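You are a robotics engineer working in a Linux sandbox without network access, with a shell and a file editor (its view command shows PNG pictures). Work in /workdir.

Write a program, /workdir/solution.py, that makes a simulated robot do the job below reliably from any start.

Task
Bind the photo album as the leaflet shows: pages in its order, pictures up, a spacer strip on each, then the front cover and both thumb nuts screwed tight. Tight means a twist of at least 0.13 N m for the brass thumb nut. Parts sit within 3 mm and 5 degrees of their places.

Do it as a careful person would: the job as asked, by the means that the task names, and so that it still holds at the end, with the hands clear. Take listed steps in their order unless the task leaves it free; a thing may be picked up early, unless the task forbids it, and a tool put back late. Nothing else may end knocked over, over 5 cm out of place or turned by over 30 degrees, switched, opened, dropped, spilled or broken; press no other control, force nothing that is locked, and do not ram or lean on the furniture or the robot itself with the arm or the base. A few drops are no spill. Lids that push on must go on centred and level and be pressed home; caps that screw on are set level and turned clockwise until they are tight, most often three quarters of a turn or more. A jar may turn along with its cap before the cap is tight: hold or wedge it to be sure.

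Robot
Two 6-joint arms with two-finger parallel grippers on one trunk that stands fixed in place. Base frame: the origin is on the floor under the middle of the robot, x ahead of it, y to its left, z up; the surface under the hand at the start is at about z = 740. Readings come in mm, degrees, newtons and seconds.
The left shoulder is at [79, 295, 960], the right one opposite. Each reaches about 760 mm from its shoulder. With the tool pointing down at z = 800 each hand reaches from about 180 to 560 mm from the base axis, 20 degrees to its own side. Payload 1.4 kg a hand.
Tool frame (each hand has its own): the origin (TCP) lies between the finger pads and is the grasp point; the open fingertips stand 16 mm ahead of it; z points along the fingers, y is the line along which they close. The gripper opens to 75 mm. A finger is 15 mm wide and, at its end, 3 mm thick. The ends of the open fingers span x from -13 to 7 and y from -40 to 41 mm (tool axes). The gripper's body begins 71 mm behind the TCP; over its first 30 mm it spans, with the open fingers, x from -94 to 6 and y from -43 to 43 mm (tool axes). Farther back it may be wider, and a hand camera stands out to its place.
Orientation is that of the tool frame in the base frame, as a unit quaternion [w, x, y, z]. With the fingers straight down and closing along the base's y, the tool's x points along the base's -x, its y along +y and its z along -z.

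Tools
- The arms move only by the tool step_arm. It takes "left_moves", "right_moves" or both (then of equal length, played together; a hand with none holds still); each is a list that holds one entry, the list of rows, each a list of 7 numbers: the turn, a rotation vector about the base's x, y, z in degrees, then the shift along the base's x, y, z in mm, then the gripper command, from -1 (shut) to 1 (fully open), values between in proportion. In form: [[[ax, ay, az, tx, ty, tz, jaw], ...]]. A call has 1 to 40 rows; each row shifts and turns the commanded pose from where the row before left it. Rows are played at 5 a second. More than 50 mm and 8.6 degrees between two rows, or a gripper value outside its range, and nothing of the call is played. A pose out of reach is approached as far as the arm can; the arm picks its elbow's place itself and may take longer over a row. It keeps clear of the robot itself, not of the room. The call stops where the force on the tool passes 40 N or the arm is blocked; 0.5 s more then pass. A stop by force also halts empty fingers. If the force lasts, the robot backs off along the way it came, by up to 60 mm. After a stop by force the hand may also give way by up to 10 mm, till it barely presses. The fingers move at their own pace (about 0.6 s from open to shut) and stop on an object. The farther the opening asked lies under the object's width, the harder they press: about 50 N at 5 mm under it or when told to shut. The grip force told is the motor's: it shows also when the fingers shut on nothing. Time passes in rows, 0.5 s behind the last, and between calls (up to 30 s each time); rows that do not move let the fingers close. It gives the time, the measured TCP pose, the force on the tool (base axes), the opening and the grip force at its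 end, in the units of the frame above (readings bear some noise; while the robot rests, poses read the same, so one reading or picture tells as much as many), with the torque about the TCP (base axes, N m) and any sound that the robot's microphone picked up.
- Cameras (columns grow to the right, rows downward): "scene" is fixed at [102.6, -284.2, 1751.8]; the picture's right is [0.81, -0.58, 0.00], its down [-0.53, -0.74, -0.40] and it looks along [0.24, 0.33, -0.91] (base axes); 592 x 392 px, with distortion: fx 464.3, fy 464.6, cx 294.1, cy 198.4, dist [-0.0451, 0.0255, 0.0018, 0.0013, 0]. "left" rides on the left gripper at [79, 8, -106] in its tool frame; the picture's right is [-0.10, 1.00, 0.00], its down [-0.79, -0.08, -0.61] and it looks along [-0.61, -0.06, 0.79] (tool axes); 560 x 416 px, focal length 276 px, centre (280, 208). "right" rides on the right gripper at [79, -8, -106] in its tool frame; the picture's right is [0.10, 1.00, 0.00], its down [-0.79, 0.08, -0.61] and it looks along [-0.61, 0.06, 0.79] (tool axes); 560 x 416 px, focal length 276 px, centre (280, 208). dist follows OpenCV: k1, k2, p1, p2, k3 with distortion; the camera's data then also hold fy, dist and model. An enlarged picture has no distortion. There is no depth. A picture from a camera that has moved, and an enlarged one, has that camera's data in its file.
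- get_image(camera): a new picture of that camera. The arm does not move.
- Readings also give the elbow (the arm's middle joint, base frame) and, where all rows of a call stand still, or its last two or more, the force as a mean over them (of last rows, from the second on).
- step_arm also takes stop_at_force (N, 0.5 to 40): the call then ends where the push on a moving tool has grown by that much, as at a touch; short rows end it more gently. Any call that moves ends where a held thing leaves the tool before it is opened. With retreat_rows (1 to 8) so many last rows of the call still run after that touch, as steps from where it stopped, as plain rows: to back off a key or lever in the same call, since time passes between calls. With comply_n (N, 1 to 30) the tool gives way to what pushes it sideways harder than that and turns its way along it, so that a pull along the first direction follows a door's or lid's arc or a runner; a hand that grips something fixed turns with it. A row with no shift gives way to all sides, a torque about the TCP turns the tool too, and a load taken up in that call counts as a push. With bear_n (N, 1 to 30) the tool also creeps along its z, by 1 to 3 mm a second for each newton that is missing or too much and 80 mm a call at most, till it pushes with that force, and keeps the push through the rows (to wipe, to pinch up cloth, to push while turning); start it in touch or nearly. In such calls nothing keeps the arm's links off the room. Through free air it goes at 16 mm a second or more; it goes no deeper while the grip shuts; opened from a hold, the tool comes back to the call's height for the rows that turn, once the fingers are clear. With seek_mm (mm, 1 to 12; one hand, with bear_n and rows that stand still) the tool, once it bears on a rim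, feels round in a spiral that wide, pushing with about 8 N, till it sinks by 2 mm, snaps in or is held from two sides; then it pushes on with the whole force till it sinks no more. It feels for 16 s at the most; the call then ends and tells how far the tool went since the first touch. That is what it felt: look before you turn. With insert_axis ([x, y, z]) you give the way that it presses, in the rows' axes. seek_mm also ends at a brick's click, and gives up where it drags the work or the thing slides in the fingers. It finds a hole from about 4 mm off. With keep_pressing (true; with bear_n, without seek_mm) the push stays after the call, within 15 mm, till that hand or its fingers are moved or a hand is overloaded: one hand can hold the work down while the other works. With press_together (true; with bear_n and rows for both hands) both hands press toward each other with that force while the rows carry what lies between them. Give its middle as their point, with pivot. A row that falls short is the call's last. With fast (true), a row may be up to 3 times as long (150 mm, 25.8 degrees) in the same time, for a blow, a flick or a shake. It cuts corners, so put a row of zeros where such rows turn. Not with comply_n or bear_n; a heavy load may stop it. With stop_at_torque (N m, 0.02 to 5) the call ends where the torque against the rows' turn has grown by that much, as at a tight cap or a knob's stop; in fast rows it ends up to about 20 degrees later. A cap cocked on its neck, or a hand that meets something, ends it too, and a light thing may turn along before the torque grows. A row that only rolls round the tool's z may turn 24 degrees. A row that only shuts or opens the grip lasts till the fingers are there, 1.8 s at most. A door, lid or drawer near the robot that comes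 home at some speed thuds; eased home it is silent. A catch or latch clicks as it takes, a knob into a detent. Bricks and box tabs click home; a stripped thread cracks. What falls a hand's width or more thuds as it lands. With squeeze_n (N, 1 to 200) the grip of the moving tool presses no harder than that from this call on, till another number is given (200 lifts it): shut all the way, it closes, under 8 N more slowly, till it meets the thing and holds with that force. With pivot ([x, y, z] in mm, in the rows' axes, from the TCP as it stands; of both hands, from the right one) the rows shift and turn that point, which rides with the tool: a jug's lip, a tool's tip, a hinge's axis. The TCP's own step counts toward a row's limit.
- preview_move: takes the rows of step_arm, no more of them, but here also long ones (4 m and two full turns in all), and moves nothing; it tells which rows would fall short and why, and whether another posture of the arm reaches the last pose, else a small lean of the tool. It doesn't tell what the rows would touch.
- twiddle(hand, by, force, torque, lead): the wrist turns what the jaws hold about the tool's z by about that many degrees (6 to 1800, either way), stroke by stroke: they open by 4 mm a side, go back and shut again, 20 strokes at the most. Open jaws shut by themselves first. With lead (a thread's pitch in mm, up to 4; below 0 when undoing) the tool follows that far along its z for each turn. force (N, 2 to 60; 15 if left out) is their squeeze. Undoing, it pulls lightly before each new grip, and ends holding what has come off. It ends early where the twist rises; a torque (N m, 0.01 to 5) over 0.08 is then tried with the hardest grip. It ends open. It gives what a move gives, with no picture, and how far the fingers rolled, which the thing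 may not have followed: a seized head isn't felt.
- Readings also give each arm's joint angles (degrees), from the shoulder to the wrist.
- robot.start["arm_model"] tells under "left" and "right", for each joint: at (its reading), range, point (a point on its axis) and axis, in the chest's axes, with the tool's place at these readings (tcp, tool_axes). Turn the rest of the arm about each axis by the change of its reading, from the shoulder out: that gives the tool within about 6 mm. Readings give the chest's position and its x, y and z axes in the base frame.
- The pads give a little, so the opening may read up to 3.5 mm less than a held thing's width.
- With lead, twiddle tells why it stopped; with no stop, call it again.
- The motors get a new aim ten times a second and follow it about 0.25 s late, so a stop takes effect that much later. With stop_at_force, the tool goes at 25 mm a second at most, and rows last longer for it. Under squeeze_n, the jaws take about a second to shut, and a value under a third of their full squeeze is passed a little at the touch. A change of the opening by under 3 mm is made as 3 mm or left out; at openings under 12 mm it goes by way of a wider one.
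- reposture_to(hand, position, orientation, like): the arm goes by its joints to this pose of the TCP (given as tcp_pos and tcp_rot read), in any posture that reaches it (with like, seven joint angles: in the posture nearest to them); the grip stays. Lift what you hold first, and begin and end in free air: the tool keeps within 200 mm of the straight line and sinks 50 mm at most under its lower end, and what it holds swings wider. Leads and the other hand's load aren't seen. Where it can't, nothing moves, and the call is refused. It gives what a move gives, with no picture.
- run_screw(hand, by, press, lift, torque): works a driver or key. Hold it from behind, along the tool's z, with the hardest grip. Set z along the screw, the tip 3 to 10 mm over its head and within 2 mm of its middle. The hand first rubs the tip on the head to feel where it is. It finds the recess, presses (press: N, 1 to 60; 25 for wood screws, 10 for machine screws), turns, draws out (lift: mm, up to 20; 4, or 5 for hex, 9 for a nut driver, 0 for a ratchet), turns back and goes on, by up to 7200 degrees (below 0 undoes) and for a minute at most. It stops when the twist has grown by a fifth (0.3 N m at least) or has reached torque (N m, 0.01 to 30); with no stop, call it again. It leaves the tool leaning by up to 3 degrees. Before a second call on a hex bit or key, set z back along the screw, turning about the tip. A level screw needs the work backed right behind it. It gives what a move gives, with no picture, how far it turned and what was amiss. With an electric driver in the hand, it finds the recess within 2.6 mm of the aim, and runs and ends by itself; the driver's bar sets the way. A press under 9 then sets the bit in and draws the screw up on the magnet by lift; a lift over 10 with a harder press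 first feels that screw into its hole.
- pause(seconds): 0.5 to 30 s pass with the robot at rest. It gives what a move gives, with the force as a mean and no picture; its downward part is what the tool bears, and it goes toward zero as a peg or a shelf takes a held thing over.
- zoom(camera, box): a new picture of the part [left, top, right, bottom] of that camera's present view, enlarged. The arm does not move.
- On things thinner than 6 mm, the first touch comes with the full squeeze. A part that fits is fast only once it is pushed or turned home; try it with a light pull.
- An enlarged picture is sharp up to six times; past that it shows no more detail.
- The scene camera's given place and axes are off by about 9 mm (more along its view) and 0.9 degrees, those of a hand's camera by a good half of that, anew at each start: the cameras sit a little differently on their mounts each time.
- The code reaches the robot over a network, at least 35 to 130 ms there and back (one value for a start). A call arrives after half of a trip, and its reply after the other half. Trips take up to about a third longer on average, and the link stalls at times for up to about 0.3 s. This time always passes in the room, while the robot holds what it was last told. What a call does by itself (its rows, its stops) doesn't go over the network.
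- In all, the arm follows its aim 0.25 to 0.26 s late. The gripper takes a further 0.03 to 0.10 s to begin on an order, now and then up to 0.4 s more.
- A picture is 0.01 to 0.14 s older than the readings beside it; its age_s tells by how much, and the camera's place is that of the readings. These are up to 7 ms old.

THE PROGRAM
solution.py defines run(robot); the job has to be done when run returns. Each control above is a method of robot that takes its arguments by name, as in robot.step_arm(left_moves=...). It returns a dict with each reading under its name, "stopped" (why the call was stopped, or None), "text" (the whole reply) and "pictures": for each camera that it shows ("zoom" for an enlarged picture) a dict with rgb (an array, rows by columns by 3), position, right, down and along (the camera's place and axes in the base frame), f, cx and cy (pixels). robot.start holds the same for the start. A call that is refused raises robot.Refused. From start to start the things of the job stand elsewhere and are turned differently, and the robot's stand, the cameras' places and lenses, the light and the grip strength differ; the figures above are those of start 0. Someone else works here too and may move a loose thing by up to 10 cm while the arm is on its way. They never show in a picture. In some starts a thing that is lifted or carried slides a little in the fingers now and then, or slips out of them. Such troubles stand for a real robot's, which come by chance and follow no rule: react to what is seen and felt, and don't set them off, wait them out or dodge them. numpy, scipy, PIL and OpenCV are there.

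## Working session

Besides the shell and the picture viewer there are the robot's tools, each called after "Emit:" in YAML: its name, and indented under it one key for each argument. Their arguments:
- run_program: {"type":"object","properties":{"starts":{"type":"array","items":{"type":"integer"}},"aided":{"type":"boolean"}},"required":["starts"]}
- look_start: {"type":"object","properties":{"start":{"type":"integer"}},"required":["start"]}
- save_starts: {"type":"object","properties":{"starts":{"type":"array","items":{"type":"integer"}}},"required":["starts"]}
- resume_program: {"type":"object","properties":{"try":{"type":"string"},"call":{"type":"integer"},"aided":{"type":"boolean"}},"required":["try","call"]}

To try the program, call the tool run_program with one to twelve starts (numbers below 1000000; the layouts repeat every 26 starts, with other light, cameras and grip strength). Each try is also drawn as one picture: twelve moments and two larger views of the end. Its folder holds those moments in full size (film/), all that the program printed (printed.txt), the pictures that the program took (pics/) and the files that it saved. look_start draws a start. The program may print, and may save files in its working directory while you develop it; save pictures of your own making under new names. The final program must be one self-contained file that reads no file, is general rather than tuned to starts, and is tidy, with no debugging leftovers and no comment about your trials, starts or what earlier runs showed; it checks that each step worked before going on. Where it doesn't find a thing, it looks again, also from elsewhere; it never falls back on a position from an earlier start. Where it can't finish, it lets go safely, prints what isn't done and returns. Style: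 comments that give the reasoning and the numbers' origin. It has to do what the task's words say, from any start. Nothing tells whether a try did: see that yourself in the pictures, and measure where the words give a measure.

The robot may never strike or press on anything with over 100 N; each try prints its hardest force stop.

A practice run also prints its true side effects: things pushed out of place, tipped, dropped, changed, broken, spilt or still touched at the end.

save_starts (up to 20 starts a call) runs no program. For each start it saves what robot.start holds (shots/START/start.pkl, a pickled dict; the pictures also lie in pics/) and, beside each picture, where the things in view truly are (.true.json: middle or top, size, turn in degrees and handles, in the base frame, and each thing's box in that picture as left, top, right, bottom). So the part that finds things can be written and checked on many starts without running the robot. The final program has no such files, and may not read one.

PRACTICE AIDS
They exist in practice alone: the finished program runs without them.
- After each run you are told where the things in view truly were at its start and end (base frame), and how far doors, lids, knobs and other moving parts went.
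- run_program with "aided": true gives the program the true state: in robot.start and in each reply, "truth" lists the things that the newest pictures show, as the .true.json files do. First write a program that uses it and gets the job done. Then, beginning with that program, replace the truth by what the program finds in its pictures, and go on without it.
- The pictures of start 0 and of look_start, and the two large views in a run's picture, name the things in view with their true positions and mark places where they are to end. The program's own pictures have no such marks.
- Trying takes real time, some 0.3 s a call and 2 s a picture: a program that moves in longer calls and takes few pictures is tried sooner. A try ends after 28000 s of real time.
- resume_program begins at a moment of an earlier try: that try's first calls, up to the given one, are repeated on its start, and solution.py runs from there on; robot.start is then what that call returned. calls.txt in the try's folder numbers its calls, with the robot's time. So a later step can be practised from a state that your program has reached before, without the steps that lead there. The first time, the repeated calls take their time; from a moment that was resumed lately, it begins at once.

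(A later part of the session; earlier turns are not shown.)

```bash
cd /workdir; cat src/d_arm.py src/e_find.py src/g_survey.py
```

```text
# ---------------------------------------------------------------- the arms
# The readings are off by up to two centimetres, mostly through a constant error in each
# joint. Every picture of the board tells where a hand truly is, and the arm's model is
# fitted to all of those. Postures in this program are true joint angles.

JOINTS = [0, 1, 3, 4, 5, 6]         # the third of the seven told joints is fixed
FRICTION = np.array([0.18, 0.6, 0.45, 0.3, 0.33, 0.35])     # degrees a moving joint trails by
LINK_WEIGHTS = np.array([14.4, 9.6, 4.6, 3.9, 6.9])         # N, upper arm to hand, estimated
FLEX = np.array([0, 0.1, 0.1, 0.7, 0.7, 0.7])               # degrees of sag for each N m

# What the model may be off by: its base, the joints' zeros, their flex, the camera's mount.
MODEL_SPREAD = np.array([[20, 20, 10, 0.3, 0.3, 2], [1.5, 1.5, 1.5, 3, 3, 3],
                         [0, 0.1, 0.1, 0.4, 0.4, 0.5], [4, 4, 4, 0.5, 0.5, 0.5]])
ARM_BALLS = 68      # so many balls fill an arm; any further ones are its load
FINGERTIPS = np.array([[5.9, -39, 14.4], [5.9, 39, 14.4]])  # as the hand's camera sees them, open


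class Arm:
    def __init__(self, start, side):
        model = start["arm_model"][side]
        chest = from_axes(start["chest position"], start["chest axes"])
        self.side = side
        self.zero, self.limits = np.array(model["at"])[JOINTS], np.array(model["range"])[JOINTS].T
        self.points = apply(chest, np.array(model["point"])[JOINTS])
        self.axes = unit(np.array(model["axis"])[JOINTS] @ chest[:3, :3].T)
        self.tool_at_zero = chest @ from_axes(model["tcp"], model["tool_axes"])
        self.twists = np.zeros((6, 4, 4))
        self.twists[:, :3, :3] = np.cross(np.eye(3), self.axes[:, None])
        self.twists[:, :3, 3] = np.cross(self.points, self.axes)
        self.lens = start["pictures"][side]
        self.errors, self.fixes, self.tip_pixels = np.zeros((4, 6)), [], None
        self.light = 0.0                # sum of its camera's pictures with open fingers
        self.stand = np.eye(4)          # the robot's base in the board's frame
        self.read(start)
        self.told_mount = inv(self.reading) @ told_place(self.lens)
        self.update()
        self.command, self.jaw = self.reading, 75.0     # as last commanded
        self.aim = self.posture         # the posture that this command is meant to give
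        self.heading = np.zeros(6)      # the way each joint went last
        self.droop = np.zeros(6)        # reading less command, friction apart
        self.load = None                # the part in its fingers
        self.load_in_hand = None        # that part's pose from the tool, as the model has the tool
        self.load_in_lens = None        # and from the hand's camera
        self.taken_at = None            # the tool's pose when it gripped that part

    def read(self, reply):
        w, x, y, z = reply[self.side + "_tcp_rot"]
        self.reading = pose(reply[self.side + "_tcp_pos"], Rotation.from_quat([x, y, z, w]).as_matrix())
        self.angles = np.array(reply[self.side + "_joint angles"])[JOINTS]
        self.opening = reply[self.side + "_opening"]
        self.force = np.array(reply[self.side + "_force"])
        self.torque = np.array(reply[self.side + "_torque"])

    def update(self):
        self.base = self.stand @ pose(self.points[0]) @ motion(self.errors[0]) @ pose(-self.points[0])
        self.mount = self.told_mount @ motion(self.errors[3])

    def links(self, q):
        """How each link has moved from the told posture, in the robot's frame."""
        a = np.radians(q - self.zero)[..., None, None]
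        M = np.eye(4) + np.sin(a) * self.twists + (1 - np.cos(a)) * (self.twists @ self.twists)
        for j in range(1, 6):
            M[..., j, :, :] = M[..., j - 1, :, :] @ M[..., j, :, :]
        return M

    def joints(self, M):
        R = M[..., :3, :3]
        return (R @ self.points[..., None])[..., 0] + M[..., :3, 3], (R @ self.axes[..., None])[..., 0]

    def slack(self, q):
        """True less read joint angles."""
        M = self.links(q)
        points, axes = self.joints(M)
        palm = (M[..., 5:, :, :] @ self.tool_at_zero @ [-40, 0, -90, 1])[..., :3]
        middles = np.concatenate([(points[..., 1:5, :] + points[..., 2:, :]) / 2, palm], -2)
        levers = np.cross(middles[..., None, :, :] - points[..., None, :], [0, 0, -1e-3])
        carried = np.triu(np.ones((6, 5)), -1) * LINK_WEIGHTS
        torque = np.einsum("...jla,...ja,jl->...j", levers, axes, carried)
        return self.errors[1] + (FLEX + self.errors[2]) * torque

    @property
    def posture(self):
        return self.angles + self.slack(self.angles)

    def tool(self, q=None):
        """The true pose of the tool in the board's frame."""
        return self.base @ self.links(self.posture if q is None else q)[..., 5, :, :] @ self.tool_at_zero

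    def order(self, q, heading):
        """The pose to command so that joints which go this way come to the posture q."""
        angles = q - self.slack(q - self.errors[1]) + FRICTION * heading - self.droop
        return self.links(angles)[..., 5, :, :] @ self.tool_at_zero

    def solve(self, T, seed=None):
        """Postures for tool poses, and the degrees left to the joints' ends (< 0: no reach)."""
        goal = inv(self.base) @ T
        if seed is None:                # elbow up, turned toward the goal
            d = goal[..., :3, 3] - self.points[0]
            seed = np.zeros(T.shape[:-2] + (6,)) + (0, 35, 75, 45, 90, 0)
            seed[..., 0] = np.degrees(np.arctan2(d[..., 1], d[..., 0])) * self.axes[0, 2]
        q = np.zeros(T.shape[:-2] + (6,)) + seed
        # The elbow is straight at 14 degrees and the wrist locks up at its ends: stay off both.
        low, high = self.limits + self.errors[1] + [[0, 0, 20, 0, 4, 0], [0, 0, 0, 0, -4, 0]]
        for _ in range(30):
            M = self.links(q)
            points, axes = self.joints(M)
            tool = M[..., 5, :, :] @ self.tool_at_zero
            miss = gap(goal, tool) * (1, 1, 1, 3, 3, 3)
            if norm(miss).max() < 0.01:
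                break
            J = np.concatenate([np.radians(np.cross(axes, tool[..., None, :3, 3] - points)), 3 * axes], -1)
            step = np.linalg.solve(J @ np.swapaxes(J, -1, -2) + 0.003 * np.eye(6), J @ miss[..., None])[..., 0]
            q = np.clip(q + step / np.maximum(1, abs(step).max(-1, keepdims=True) / 20), low, high)
        # Near straight, a degree of the elbow is worth about a quarter of the others' reach.
        spare = np.minimum((q - low) / (1, 1, 4, 1, 1, 1), high - q).min(-1)
        return q, np.where(norm(miss) < 0.3, spare, -1.0)

    def learn(self, camera):
        """Fit the model anew, with one more true place of the hand's camera."""
        self.fixes = [fix for fix in self.fixes if abs(fix[0] - self.angles).max() > 2][-60:]
        self.fixes.append((self.angles, camera))
        angles, places = (np.array(part) for part in zip(*self.fixes))

        def misfit(x):
            self.errors = x.reshape(4, 6) * MODEL_SPREAD
            self.update()
            miss = gap(places, self.tool(angles + self.slack(angles)) @ self.mount)
            miss = (miss / (1, 1, 1, 0.2, 0.2, 0.2)).ravel()    # the gears' play, mm and degrees
            if self.tip_pixels is not None:
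                tips = Picture(self.lens, View(self.mount)).project(FINGERTIPS)
                miss = np.r_[miss, (tips - self.tip_pixels).ravel() / 0.7]
            return np.r_[x, miss / (1 + (miss / 3) ** 2) ** 0.25]   # wild ones count for less

        misfit(least_squares(misfit, (self.errors / np.maximum(MODEL_SPREAD, 1e-9)).ravel(),
                             method="lm", ftol=1e-4).x)
        self.aim = self.posture

    def restand(self, change):
        """The board has shifted: in its frame, the arm and all its fixes are moved by this."""
        self.stand = change @ self.stand
        self.fixes = [(angles, change @ camera) for angles, camera in self.fixes]
        self.update()

    def balls(self, q, opening=None):
        """Middles and radii of balls that fill the arm and its load at the postures q."""
        M = self.base @ self.links(q)
        points, axes = self.joints(M)
        tool = M[..., 5, :, :] @ self.tool_at_zero
        hand = hand_balls(self.opening if opening is None else opening)
        if self.load is not None:
            load = body_balls(self.load)
            hand = np.vstack([hand, np.c_[apply(self.load_in_hand, load[:, :3]), load[:, 3]]])
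        wrist = (tool @ [-44, 0, -167, 1])[..., :3]
        shoulder, elbow, cuff = (points[..., j, :] for j in (1, 2, 3))
        limb = [(wrist, 38), (wrist + 22 * axes[..., 4, :], 36), ((wrist + cuff) / 2, 42), (cuff, 48)]
        for t in (0.2, 0.4, 0.6, 0.8, 1):
            limb += [(cuff + t * (elbow - cuff), 55), (shoulder + t * (elbow - shoulder), 50)]
        middles = np.stack([middle for middle, _ in limb], -2)
        fingers = hand[:, :3] @ np.swapaxes(tool[..., :3, :3], -1, -2) + tool[..., None, :3, 3]
        return np.concatenate([middles, fingers], -2), np.r_[[r for _, r in limb], hand[:, 3]]


def told_place(data):
    return from_axes(data["position"], [data["right"], data["down"], data["along"]])


def hand_balls(opening):
    """Rows of x, y, z and radius: wrist, camera with its stalk, rail and fingers."""
    rows = [(-44, 0, z, 31) for z in (-100, -120, -140)]
    rows += [(85, 0, -113, 24), (55, 0, -113, 16), (30, 0, -113, 16), (2, 0, -105, 22), (-80, 0, -95, 22)]
    rows += [(x, y, -73, 16) for x in (-83, -57, -31, -5) for y in (-33, -11, 11, 33)]
    for side in (-1, 1):
        rows += [(x, side * (opening / 2 + y), z, r) for x, y, z, r in (
            (2, 1.5, 13, 3.5), (-4, 1.5, 13, 3.5), (0, 2, 5, 5), (-10, 2, 4, 5), (-1, 3, -7, 7),
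            (-17, 3, -8, 7), (-4, 4, -23, 10), (-26, 4, -23, 10), (-7, 9, -40, 13), (-27, 9, -40, 13),
            (-47, 9, -42, 13), (-9, 18, -56, 15), (-32, 18, -56, 15), (-54, 18, -56, 15), (-74, 18, -58, 15))]
    return np.array(rows, float)


def body_balls(body):
    """Balls of the body's thickness, at most 20 mm apart, over its first piece."""
    low, high = body.spans()[0]
    r = (high[2] - low[2]) / 2
    X = corners(*(np.linspace(low[k] + r, high[k] - r, int((high[k] - low[k]) / 20) + 2) for k in (0, 1)),
                [low[2] + r])
    return np.c_[X, np.full(len(X), r)]


# ---------------------------------------------------------------- finding things without a guess

def find_fingertips(arm):
    """Pixels of the open fingertips: over several views only the fingers stay dark."""
    tips = []
    for u, v in Picture(arm.lens, View(arm.told_mount)).project(FINGERTIPS).astype(int):
        patch = cv2.resize(arm.light[v - 35:v + 45, u - 45:u + 45], None, fx=4, fy=4,
                           interpolation=cv2.INTER_CUBIC)
        dark = patch < 0.55 * np.percentile(patch, 2) + 0.45 * np.median(patch)
        finger = blobs(dark, 1)[0]
        end = finger[finger[:, 1] < finger[:, 1].min() + 14]
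        tips.append((end.mean(0) - 1.5) / 4 + (u - 45, v - 35))
    return np.array(tips)


def blobs(mask, least):
    """The pixels (column, row) of a mask's connected patches, largest first."""
    _, labels, stats, _ = cv2.connectedComponentsWithStats(mask.astype(np.uint8))
    areas = stats[:, cv2.CC_STAT_AREA]
    return [np.argwhere(labels == k)[:, ::-1] for k in np.argsort(-areas) if k and areas[k] >= least]


def rectangle(X):
    """Middle, short side, long side and the long side's heading of the rectangle round X."""
    middle, (a, b), angle = cv2.minAreaRect(X[:, :2].astype(np.float32))
    return np.array(middle), min(a, b), max(a, b), angle + 90 * (b > a)


def guess_boards(picture):
    """Poses that the board may have, going by blue patches of the back cover's size."""
    hue = tone(cv2.GaussianBlur(picture.rgb, (0, 0), 1))[..., 2]
    for limit in (-0.5, -0.9, -0.1, -1.3, 0.3):     # the light may have a warm or a cold cast
        for blob in blobs(hue < limit, 400):
            middle, short, long, heading = rectangle(picture.on_level(blob, JIG_Z + 3))
            if abs(np.log([short / 106, long / 150])).max() < 0.35:
                yield shift(*middle) @ turn(z=heading % 180 - 90)       # the racks are on the right


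def guess_places(picture, part, level, area, scene, cast_of_light):
    """Poses, best first, at which a part may be lying flat on this level within the area.

    The picture is redrawn from above at 2 mm a cell. Cells count for the part where they
    are more like it than like what is known to be there; the part's shape is slid over them.
    """
    low, high = area.min(0), area.max(0)
    cells = np.stack(np.meshgrid(np.arange(low[0], high[0], 2.0), np.arange(low[1], high[1], 2.0),
                                 level + part.thickness, indexing="ij"), -1)[:, :, 0]
    u = picture.project(cells)
    shown = picture.shows(u)
    columns, rows = u[shown].round().astype(int).T
    seen = tone(cv2.GaussianBlur(picture.rgb, (0, 0), 0.8)[rows, columns]) - cast_of_light
    known = cast([b for b in scene if b is not part], picture.view.T[:3, 3], picture.rays(u[shown]))[1]
    looks = tone([COLOURS[part.colour]] + [GLARE] * (part.colour == "brass"))

    def unlike(a, b):       # shade may darken a thing a lot, but little brightens it
        d = a - b
        return np.hypot(norm(d[..., 1:]), np.where(d[..., 0] > 0, 1.5, 0.6) * d[..., 0])

    votes = np.zeros(shown.shape, np.float32)
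    votes[shown] = np.clip(4 * (unlike(seen, known) - unlike(seen[:, None], looks).min(1)), 0, 1)
    span = part.spans()[0]
    middle, half = span.mean(0), np.ptp(span, axis=0)[:2] / 2
    n = int(norm(half) / 2) + 4
    around = 2.0 * np.moveaxis(np.mgrid[-n:n + 1, -n:n + 1], 0, -1)
    headings, scores = [0] if part.rods else range(0, 180, 5), []
    for heading in headings:
        beyond = norm(around) - half[0] if part.rods else (abs(around @ turn(z=heading)[:2, :2]) - half).max(-1)
        inside, rim = beyond < 0, (beyond > 2) & (beyond < 8)
        scores.append(cv2.filter2D(votes, -1, inside / inside.sum() - rim / rim.sum(), borderType=cv2.BORDER_CONSTANT))
    score, which = np.max(scores, 0), np.argmax(scores, 0)
    for _ in range(10):
        at = np.unravel_index(score.argmax(), score.shape)
        if score[at] < 0.3:
            return
        yield shift(*cells[at][:2], level) @ turn(z=headings[which[at]]) @ shift(*-middle[:2])
        score[(abs((cells - cells[at])[..., :2] @ turn(z=headings[which[at]])[:2, :2]) < 1.6 * half).all(-1)] = 0


def settle(part, scene):
    """Let a part down onto what lies under it: the lowest plane that clears all of that."""
    low, high = part.spans()[0]
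    middle = (low + high) / 2 * (1, 1, 0)
    sole = corners(np.linspace(low[0], high[0], 28), np.linspace(low[1], high[1], 7), [0]) - middle
    sole = sole[norm(sole) <= high[0]] if part.rods else sole
    flat = shift(*apply(part.T, middle)[:2]) @ turn(z=heading_of(part.T))
    far_above = apply(flat, (0, 0, 5e4))
    ground = np.maximum(TABLE_Z, 5e4 - cast(scene, far_above, unit(apply(flat, sole + (0, 0, MAT_Z)) - far_above))[0])
    a, b, z = linprog([0, 0, 1], -(sole + (0, 0, 1)), -ground, bounds=[(-1, 1), (-1, 1), (0, None)]).x
    part.T = flat @ shift(z=z) @ turn(*np.degrees(np.arctan([b, -a]))) @ pose(-middle)


def find_leaflet(picture):
    """The pose at which the leaflet's rim has white paper inside and wall or table outside."""
    def rim(margin):
        y, z = np.linspace(-210, 210, 40), np.linspace(0, 297, 30)
        return np.vstack([corners([0], y, (-margin, 297 + margin)), corners([0], (-210 - margin, 210 + margin), z)])

    # Wood and wall are yellowish, so the paper stands out best in the blue channel.
    blue = cv2.GaussianBlur(np.log(picture.rgb[..., 2] + np.float32(12)), (0, 0), 1)
    rims = np.array([rim(margin) for margin in (-3, -6, 3, 9)])

    def misfit(place):
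        u = picture.project(apply(leaflet_pose(*place), rims)).astype(np.float32)
        level = cv2.remap(blue, u, None, cv2.INTER_LINEAR)
        return -(np.clip(level[:2] - level[2:], -0.4, 0.4) * picture.shows(u).all(0)).sum()

    behind_the_board = [(140, 300), (-250, 250), (734, 764), (-30, 30)]
    best = min((differential_evolution(misfit, behind_the_board, popsize=40, seed=seed, polish=False)
                for seed in range(4)), key=lambda result: result.fun)
    return leaflet_pose(*best.x)


# ---------------------------------------------------------------- taking stock

JIG = corners((-60, 60), (-80, 80), [JIG_Z])
RACKS = corners((-150, 90), (-335, -195), [850])
TRAY = corners((-165, 70), (70, 270), [RAIL_Z])             # strips and nuts
BOARD = corners((-260, 200), (-430, 400), [MAT_Z])          # with the table round it
BEHIND = corners((200, 350), (-300, 300), (750, 1010))      # where the leaflet stands

# Views from unlike sides teach the arms' models and show all the parts.
TOURS = dict(left=((JIG, (-0.5, 0.4, 1)), (TRAY, (-0.6, 0, 1)), (JIG, (0, 0.8, 1)),
                   (TRAY, (-0.2, -0.3, 1)), (JIG, (-1, 0.2, 0.8)), (TRAY, (-0.2, 0.3, 1))),
             right=((JIG, (-0.4, -0.5, 1)), (JIG, (-1, -0.3, 0.9)), (JIG, (0.2, -0.6, 1)),
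                    (RACKS, (-0.3, 0.5, 1)), (RACKS, (-0.6, 0, 1)), (RACKS, (-0.2, -0.5, 1))))
IN_RACK = (2, 0.3, 0.3, 2, 0.5, 0.2)        # how a sheet may stand off in its slot


def around(part, margin):
    """The corners of a box round a part."""
    low, high = part.spans()[0]
    return apply(part.T, corners(*zip(low - margin, high + margin)))


class Survey(Rig):
    def __init__(self, robot):
        super().__init__(robot)
        self.sheets, self.spacers, self.nuts = {}, [], []

    def find_board(self):
        """Look for the board from high up, where nothing on the table can be in the way."""
        arm = self.left
        self.do(Path(self.right).to(self.rest_posture(self.right)))
        for y, z, lean in ((140, 1080, 20), (40, 1060, 20), (280, 1100, 26), (140, 1060, 32), (140, 1040, 10)):
            self.do(Path(arm).to(self.reach(arm, shift(330, y, z) @ turn(z=-20) @ turn(y=-lean) @ DOWN)).rest(3))
            told = arm.tool() @ arm.mount
            picture = self.shoot(arm, View(told))
            if self.place_camera(picture, False):
                arm.stand = level_motion(picture.view.T, told)
                return arm.learn(picture.view.T)
        raise Trouble("the board with the back cover is not to be seen")

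    def take_stock(self):
        unnamed = [make_sheet("pink", shift(x, y, 762) @ turn(x=-91.5) @ shift(z=-1)) for x, y in SLOTS]
        self.scene += unnamed
        self.find_board()
        pictures = []
        for arm in self.arms:
            for points, direction in TOURS[arm.side]:
                if not self.right.fixes:
                    self.trunk.T = self.right.stand = self.left.base
                    self.right.update()
                # An arm keeps a wide berth till its model has been taught.
                pictures.append(self.look(arm, points, direction, 300, margin=35 if len(arm.fixes) > 2 else 55))
                if points is TRAY:
                    self.spacers += self.spot(arm, pictures[-1], make_spacer, [RAIL_Z], 5 - len(self.spacers))
                    self.nuts += self.spot(arm, pictures[-1], make_nut, [MAT_Z], 2 - len(self.nuts))
        self.name_sheets(unnamed, pictures)
        self.taught = True

    def spot(self, arm, wide, make, levels, count):
        """Add to the scene up to `count` parts of a kind that a hand sees lying at such heights."""
        found = []
        for level in levels if count > 0 else ():
            for T in guess_places(wide, make(np.eye(4)), level, BOARD, self.in_view(), self.light_in(wide)):
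                part = make(T)
                settle(part, self.scene)
                if abs(part.T[2, 3] - level) > 7:       # nothing there to lie on: a shaded wall
                    continue
                if fit([wide], [part], [Freedom(part, (2, 2, 0.3, 0.3, 0.3, 2))], self.in_view())[0] < 0.35:
                    continue
                close = self.shoot(arm, wide.view, around(part, 10))
                share = fit([close], [part], [Freedom(part, (1, 1, 0.3, 0.3, 0.3, 1))], self.in_view())[0]
                note("spot", part.name, part.T[:3, 3], round(heading_of(part.T)), round(share, 2))
                if share > 0.6:
                    found.append(part)
                    self.scene.append(part)
                    if len(found) == count:
                        return found
        return found

    def tone_at(self, pictures, points):
        """The typical tone that the pictures have at these points where nothing hides them."""
        found = []
        for picture in pictures:
            eye, u = picture.view.T[:3, 3], picture.project(points)
            depth = cast(self.in_view(), eye, unit(points - eye))[0]
            columns, rows = u[picture.shows(u) & (depth > norm(points - eye) - 0.5)].round().astype(int).T
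            found.append(tone(picture.rgb[rows, columns]))
        found = np.vstack(found)
        return np.median(found, 0) if len(found) > 5 else None

    def light_in(self, picture):
        """The cast of a wide picture's light, going by the grey mat."""
        mat = self.tone_at([picture], corners(range(-175, 120, 12), range(-370, 285, 12), [MAT_Z]))
        return 0 if mat is None else mat - tone(COLOURS["mat"])

    def name_sheets(self, unnamed, pictures):
        """Tell the sheets in the racks apart by the colour of their backs."""
        back = corners(range(-40, 41, 10), range(-130, -60, 10), [0])
        for sheet, direction in itertools.product(unnamed, ((-0.4, -0.6, 1), (0, -0.4, 1), None)):
            if self.tone_at(pictures, apply(sheet.T, back)) is None:
                if direction is None:
                    raise Trouble("the back of a sheet in the racks is not to be seen")
                pictures.append(self.look(self.right, apply(sheet.T, back), direction, 250))
        seen = np.array([self.tone_at(pictures, apply(sheet.T, back)) for sheet in unnamed])
        names = PAGE_COLOURS + ("navy",)
        unlike = cdist(seen[:, 1:], tone([COLOURS[name] for name in names])[:, 1:], "sqeuclidean")
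        self.sheets = {names[k]: make_sheet(names[k], unnamed[slot].T)
                       for slot, k in zip(*linear_sum_assignment(unlike))}
        self.scene = [body for body in self.scene if body not in unnamed] + list(self.sheets.values())
        for sheet in self.sheets.values():
            fit(pictures[:-4:-1], [sheet], [Freedom(sheet, IN_RACK)], self.scene)

    def read_leaflet(self):
        """The pages' colours in the leaflet's order."""
        target = BEHIND
        for arm, side in ((self.left, 0.15), (self.left, 0.35), (self.right, -0.15), (self.right, -0.35)):
            wide = self.look(arm, target, (-1, side, 0.5), 450)
            leaflet = make_leaflet(find_leaflet(wide))
            fit([wide], [leaflet], [Freedom(leaflet, (4, 4, 4, 1, 1, 1))], self.scene, coarse=False)
            target = apply(leaflet.T, corners([0], (-210, 210), (100, 297)))
            order = self.order_in(self.shoot(arm, wide.view, target), leaflet)
            note("leaflet", leaflet.T[:3, 3], round(heading_of(leaflet.T), 1), order)
            if order:
                self.scene.append(leaflet)
                return order
        raise Trouble("the leaflet cannot be read")

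    def order_in(self, picture, leaflet):
        """Read the hue of the punched margin in each drawing of a page; None if one is unclear.

        The steps stand five in a row, in cells of 80.4 by 86.2 mm; every second adds a page.
        """
        margin = (0, 185.5, 227) + np.linspace(-1, 1, 9)[:, None] * (0, -4.5, 9)      # in cell 1
        paper = corners([0], range(-190, -20, 10), [282])                             # beside the title
        patches = [margin - (0, 80.4 * (cell % 5), 86.2 * (cell // 5)) for cell in range(1, 10, 2)]
        tones = [self.tone_at([picture], apply(leaflet.T, X)) for X in patches + [paper]]
        if any(t is None for t in tones):
            return None
        hues = (np.array(tones[:-1]) - tones[-1])[:, 1:]
        unlike = cdist(unit(hues), unit(tone([COLOURS[name] for name in PAGE_COLOURS])[:, 1:]))
        steps, colours = linear_sum_assignment(unlike ** 2)
        if norm(hues).min() < 0.35 or unlike[steps, colours].max() > 0.45:
            return None
        return [PAGE_COLOURS[k] for k in colours]
```

```bash
cd /workdir; cat src/f_rig.py
```

```text
# ---------------------------------------------------------------- looking and moving

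LEVERS = np.array([8, 8, 6, 4, 3, 2])       # about how many mm a degree of each joint moves the hand
CREEP = 1.5     # mm a row at which the soft joints no longer overshoot
BERTH = 30      # mm: at about this distance the robot holds one arm off the other
LIKELY, SURE = 0.62, 0.8    # a true fit finds nine tenths of the board's edges, a false one about half

# Where the hands have no business: the table, the leaflet's place behind the board, and
# what stands on the table beside the board.
KEEP_OUT = (Body("surroundings", np.eye(4)).box((-900, 900), (-900, 900), (0, TABLE_Z))
            .box((190, 900), (-900, 900), (0, 900)).box((250, 900), (-900, 900), (0, 1500))
            .box((-900, 900), (-900, -550), (0, 840)).box((-900, 900), (360, 900), (0, 800)))


class Trouble(Exception):
    """A step cannot go on as planned."""


class Lost(Trouble):
    """A part is not where it was, on the table or in the hand."""


class Path:
    """Rows for one arm, built from postures."""

    def __init__(self, arm):
        self.arm, self.rows = arm, []
        self.aim, self.heading, self.command, self.jaw = arm.aim, arm.heading, arm.command, arm.jaw

    def row(self, command):
        step = gap(command, self.command)
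        parts = int(max(norm(step[:3]) / 49, norm(step[3:]) / 8.5)) + 1     # a row's limits
        # The robot keeps 0.1 mm and 0.01 degrees of a row; the rest goes into the next one.
        way, spin = (step[:3] / parts).round(1), (step[3:] / parts).round(2)
        self.rows += [[*spin.tolist(), *way.tolist(), self.jaw / 37.5 - 1]] * parts
        self.command = pose(self.command[:3, 3] + parts * way, turn(*parts * spin) @ self.command)

    def to(self, q, pace=35, heading=None):
        """Go by the joints, `pace` mm a row, each joint commanded ahead by its friction."""
        change = q - self.aim
        if heading is None:
            heading = np.where(abs(change) > 0.1, np.sign(change), self.heading)
        count = int(max(norm(change * LEVERS) / pace, norm(change) / 7.5)) + 1
        for command in self.arm.order(np.linspace(self.aim, q, count + 1)[1:], heading):
            self.row(command)
        self.aim, self.heading = q, heading
        return self

    def line(self, T, pace=15, heading=None):
        """Take the tool to the pose T along a straight line."""
        start = self.arm.tool(self.aim)
        way = gap(T, start)
        for part in np.linspace(0, 1, int(norm(way) / 12) + 2)[1:]:
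            step = pose(start[:3, 3] + part * way[:3], turn(*part * way[3:]) @ start)
            self.to(self.arm.solve(step, self.aim)[0], pace, heading)
        return self

    def along(self, way, pace=15, heading=None):
        return self.line(pose(way) @ self.arm.tool(self.aim), pace, heading)

    def run_up(self, q, way):
        """Come to q with every joint already moving as it will to go on by `way`.

        Friction and the gears' play then lie on the same side each time, so the hand lands
        within half a millimetre of its last landing and goes on without a sideways jump.
        """
        change = q - self.arm.solve(pose(-np.asarray(way)) @ self.arm.tool(q), q)[0]
        heading = np.where(change > -0.15, 1, -1)
        back = q - heading * np.maximum(abs(change), 0.5 + 2 * FRICTION)
        return self.to(back, 15).rest(1).to((back + q) / 2, 4, heading).to(q, CREEP, heading).rest(1)

    def grip(self, opening):
        self.jaw = float(opening)
        return self.rest(1)

    def rest(self, rows):
        for _ in range(rows):
            self.row(self.command)
        return self


class Rig:
    """The robot with what it knows of the table."""

    def __init__(self, robot):
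        self.robot = robot
        self.left, self.right = self.arms = [Arm(robot.start, side) for side in ("left", "right")]
        self.board, self.album = make_board(), make_album()
        self.scene = [self.board, self.album]
        self.trunk = make_trunk()
        self.taught = False         # whether the arms' models have been fitted from all sides
        self.rng = np.random.default_rng(0)

    def other(self, arm):
        return self.left if arm is self.right else self.right

    def in_view(self):
        """All that can hide something; a thing in a hand is put where that hand has it."""
        loads = [arm.load for arm in self.arms if arm.load is not None]
        return self.scene + loads

    # -------- pictures

    def shoot(self, arm, view, points=None, other_view=None):
        """A picture from a hand's camera, enlarged round the points, with the robot blanked out."""
        if points is None:
            data = self.robot.get_image(camera=arm.side)["pictures"][arm.side]
        else:
            whole = Picture(arm.lens, view)
            u = np.clip(whole.project(points), 0, whole.size)
            # Past 4 pixels to the mm a picture shows rounded edges that the models lack.
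            least = max(1 / 6, whole.f / (4 * norm(points.mean(0) - view.T[:3, 3])))
            half = whole.size / 2 * np.clip((np.ptp(u, axis=0) / whole.size).max(), least, 1)
            middle = np.clip((u.min(0) + u.max(0)) / 2, half, whole.size - half)
            box = [float(edge) for edge in (*(middle - half), *(middle + half))]
            data = self.robot.zoom(camera=arm.side, box=box)["pictures"]["zoom"]
        picture, other = Picture(data, view), self.other(arm)
        for each, own in ((arm, view), (other, other_view)):
            tool = each.tool() if own is None else own.T @ inv(each.mount)
            margin = 6 if each.tip_pixels is None else 3 if own is None else 1
            picture.hide([apply(tool, X) for X in hand_shape(each.opening)], margin)
        cube = corners(*[(-0.7, 0.7)] * 3)
        picture.hide([middle + r * cube for middle, r in zip(*other.balls(other.posture)) if r > 20], 0)
        return picture

    def place_camera(self, picture, known):
        """Fit a wide picture's view to the board: from where it is expected, else by the back cover.

        Returns the share of the board's edges that were found, or 0 where no fit is likely.
        """
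        view, expected = picture.view, picture.view.T
        guesses = itertools.chain([(expected, (3, 3, 3, 0.7, 0.7, 0.7), None)] * known,
                                  ((inv(board) @ expected, (4, 4, 12, 3, 3, 2), shift(z=JIG_Z))
                                   for board in list(guess_boards(picture))),
                                  [(expected, (8, 8, 8, 3, 3, 3), None)])
        best, place = 0, expected
        for view.T, spread, pivot in guesses:
            share = fit([picture], [self.board, self.album], [Freedom(view, spread, pivot)], self.in_view())[0]
            if share > max(best, LIKELY):
                best, place = share, view.T
            if share > SURE:
                break
        view.T = place
        return best

    def fix(self, arm):
        """Find a hand's true place from a wide picture of the board, and return the picture."""
        expected = arm.tool() @ arm.mount
        picture = self.shoot(arm, View(expected))
        known = len(arm.fixes) > 2
        if arm.opening > 74.5:
            arm.light = arm.light + picture.rgb.max(-1).astype(np.float32)
            arm.tip_pixels = find_fingertips(arm) if known else None
        share = self.place_camera(picture, known)
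        # A taught arm errs by under 6 mm and 0.7 degrees; more means a false fit or a board that has slid.
        miss = gap(picture.view.T, expected)
        if self.taught and (norm(miss[:2]) > 6 or abs(miss[5]) > 0.7):
            note("! board slid", miss, share)
            if share < SURE:
                picture.view.T = expected
                return picture
            change = level_motion(picture.view.T, expected)
            self.trunk.T = change @ self.trunk.T
            for each in self.arms:
                each.restand(change)
        if share:
            arm.learn(picture.view.T)
        return picture

    # -------- room to move

    def room(self, arm, q, ignore=(), opening=None, others=None):
        """The least distance from the arm at the postures q to anything else."""
        return self.gaps(arm, q, ignore, opening, others).min(1)

    def gaps(self, arm, q, ignore=(), opening=None, others=None):
        """Likewise for each of the arm's balls; `others` are postures of the other arm."""
        middles, radii = arm.balls(np.atleast_2d(q), opening)
        X, r = middles.reshape(-1, 3), np.tile(radii, len(middles))
        least = np.full(len(X), 60.0)
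        for body in [KEEP_OUT, self.trunk] + [b for b in self.scene if b not in ignore]:
            spans, Y = np.array(body.spans()), apply(inv(body.T), X)
            near = norm(Y - np.clip(Y, spans.min((0, 1)), spans.max((0, 1)))) - r < least
            least[near] = np.minimum(least[near], body.distance(X[near]) - r[near])
        other, berth = self.other(arm), BERTH * np.tile(np.arange(len(radii)) < ARM_BALLS, len(middles))
        for posture in [other.posture] if others is None else others:
            Y, s = other.balls(posture)
            least = np.minimum(least, (cdist(X, Y) - s).min(1) - r - berth)
        shoulder = norm(middles - apply(arm.base, arm.points[1])) - radii - 65
        return np.minimum(least.reshape(len(middles), -1), np.where(radii < 50, shoulder, np.inf))

    def route(self, arm, goal, margin):
        """Postures that lead to the goal: straight if that is free, else by one or two more."""
        def leeway(q):      # of the arm and of its load, which may have slid 25 mm in the fingers
            own, load = np.split(self.gaps(arm, q), [ARM_BALLS], 1)
            return np.c_[own.min(1), load.min(1, initial=np.inf) - 25]

        def length(a, b):
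            return norm((a - b) * LEVERS)

        def free(a, b):
            q = np.linspace(a, b, int(length(a, b) / 15) + 2)
            # Close to its ends a way need not have more room than they have.
            needed = np.minimum(margin, (tight - (1, 4) + 0.05 * length(q[:, None], ends)[..., None]).min(1))
            return all((leeway(q[k::3]) >= needed[k::3]).all() for k in range(min(3, len(q))))

        ends = np.array([arm.aim, goal])
        tight = leeway(ends)
        if free(*ends):
            return [goal]
        rng = self.rng
        for _ in range(4):
            seeds = ends[0] + np.clip(rng.uniform(-0.3, 1.3, (150, 1)), 0, 1) * (ends[1] - ends[0])
            tools = arm.tool(seeds)
            for T in tools:
                T[:3, :3] = (turn(*rng.normal(0, 14, 3)) @ T)[:3, :3]
                T[:3, 3] += rng.uniform((-110, -50, 0), (20, 50, 200))
            q, reach = arm.solve(tools, seeds)
            q = q[reach > 3]
            q = q[leeway(q).min(1) > margin + 5]
            q = q[np.argsort(length(q[:, None], ends).sum(1))[:50]]
            first, last = ([via for via in q if free(end, via)] for end in ends)
            pairs = sorted(itertools.product(first, last),
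                           key=lambda p: length(ends[0], p[0]) + length(*p) + length(p[1], goal))
            for a, b in pairs[:100]:
                if free(a, b):
                    return [a, b, goal]
        raise Trouble(f"no free way for the {arm.side} arm")

    def viewpoint(self, arm, points, direction, distance, others=None, margin=25):
        """A posture whose camera has the points in clear view from about that direction."""
        rng, count, target = self.rng, 2000, points.mean(0)
        lens = Picture(arm.lens, View(np.eye(4)))
        back = unit(unit(direction) + rng.normal(0, 0.3, (count, 3)) * rng.uniform(0, 1, (count, 1)))
        far = distance * rng.uniform(1, 1.4, count)
        # The fingers fill the picture from row 160 down, so the target goes above them.
        ahead = lens.rays(rng.uniform((130, 55), (430, 125), (count, 2)))
        cameras = np.tile(np.eye(4), (count, 1, 1))
        cameras[:, :3, :3] = triad(-back, rng.normal(size=(count, 3))) @ np.swapaxes(triad(ahead, (1, 0, 0)), 1, 2)
        cameras[:, :3, 3] = target + far[:, None] * back
        x = (points - cameras[:, None, :3, 3]) @ cameras[:, :3, :3]
        u = lens.f * x[..., :2] / x[..., 2:] + lens.centre
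        unseen = ((u < 12) | (u > (548, 160))).any(-1)
        other = self.other(arm)
        middles, radii = other.balls(other.posture if others is None else others[0])
        sight = unit(cameras[:, None, :3, 3] - points)
        for middle, r in zip(middles[radii > 6], radii[radii > 6]):
            depth = np.maximum(0, (sight * (middle - points)).sum(-1))
            unseen |= norm(middle - points) ** 2 - depth ** 2 < r * r
        q, reach = arm.solve(cameras @ inv(arm.mount))
        too_flat = np.maximum(0, 0.85 * unit(direction)[2] - back[:, 2])     # flat parts show edge on
        cost = (3 * unseen.mean(1) + 2 * norm(back - unit(direction)) + 6 * too_flat + far / distance
                + norm((q - arm.aim) * LEVERS) / 2000)
        order = [k for k in np.argsort(cost) if reach[k] > 3]
        for batch in np.array_split(order, len(order) // 40 + 1) if order else ():
            roomy = self.room(arm, q[batch], opening=75, others=others and others + [other.posture]) > margin
            if roomy.any():
                return q[batch[roomy.argmax()]]
        raise Trouble(f"no place for the {arm.side} camera to look from")

    # -------- moves

    def play(self, path, **options):
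        """Play a path's rows. Returns why the robot stopped or fell short, or None."""
        arm = path.arm
        for first in range(0, len(path.rows), 40):
            rows = path.rows[first:first + 40]
            reply = self.robot.step_arm(**{arm.side + "_moves": [rows]}, **options)
            self.take(reply)
            if reply["stopped"] or "out of reach" in reply["text"]:
                note("! short", [line for line in reply["text"].splitlines() if "row" in line])
                # Either way the robot's next rows count from where the hand has got to.
                arm.command, arm.aim, arm.jaw = arm.reading, arm.posture, 37.5 * (rows[-1][6] + 1)
                return reply["stopped"] or "it cannot go as far"
        arm.command, arm.aim, arm.heading, arm.jaw = path.command, path.aim, path.heading, path.jaw
        return None

    def take(self, reply):
        for arm in self.arms:
            arm.read(reply)
            if arm.load is not None:
                arm.load.T = arm.tool() @ arm.load_in_hand

    def do(self, path, **options):
        arm, stopped = path.arm, self.play(path, **options)
        if arm.load is not None and arm.opening < 0.4 * arm.load.width:
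            raise Lost(f"the {arm.load.name} has left the fingers")
        if stopped:
            raise Trouble(f"the {arm.side} arm stopped: {stopped}")

    def insist(self, arm, deeds):
        """Try one way after another to do something; after a mishap the hand is raised first."""
        for deed in deeds[:-1]:
            try:
                return deed()
            except Lost:
                raise
            except Trouble as why:
                print(f"Trying again, as {why}.")
                self.play(Path(arm).along((0, 0, 25), 5))
        return deeds[-1]()

    def reach(self, arm, T, seed=None):
        q, spare = arm.solve(T, seed)
        if np.min(spare) < 0:
            raise Trouble(f"a place is out of the {arm.side} arm's reach")
        return q

    def rest_posture(self, arm):
        """High up on the arm's own side; the lean keeps the wrist off the end of its range."""
        return arm.solve(arm.stand @ shift(290, 450 if arm is self.left else -450, 1040) @ turn(y=-15) @ DOWN)[0]

    def park(self, arm):
        def go():
            path = Path(arm)
            for q in self.route(arm, self.rest_posture(arm), 15):
                path.to(q, 50)
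            self.do(path.rest(2))

        self.insist(arm, [go] * 3)

    def with_room(self, arm, plan):
        """Make a plan for an arm; where there is none, have the other arm step aside first."""
        try:
            return plan()
        except Trouble:
            self.park(self.other(arm))
            return plan()

    def travel(self, arm, goal, margin=15, way=None):
        """Go to a posture through free air; with `way`, end in a run-up for going on so."""
        before = goal if way is None else arm.solve(pose(-np.asarray(way)) @ arm.tool(goal), goal)[0]
        if self.room(arm, goal)[0] < min(margin, self.room(arm, goal, others=[])[0]):
            self.park(self.other(arm))
        path = Path(arm)
        for q in self.with_room(arm, lambda: self.route(arm, before, margin)):
            path.to(q, 35 if arm.load else 50)
        self.do(path.rest(2) if way is None else path.run_up(goal, way))
        if way is not None:
            lag = np.clip(arm.posture - goal, -1, 1)
            arm.droop, arm.aim = arm.droop + lag, goal + lag

    def look(self, arm, points, direction, distance, others=None, margin=25):
        """Take an empty hand to where it sees the points, and return its wide picture."""
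        def go():
            goal = self.with_room(arm, lambda: self.viewpoint(arm, points, direction, distance, others, margin))
            self.travel(arm, goal, margin - 8)
            # A joint that is commanded ahead creeps on, so the lead is taken off for a steady view.
            self.do(Path(arm).to(arm.posture, heading=np.zeros(6)).grip(75).rest(2))

        self.insist(arm, [go] * 3)
        return self.fix(arm)
```

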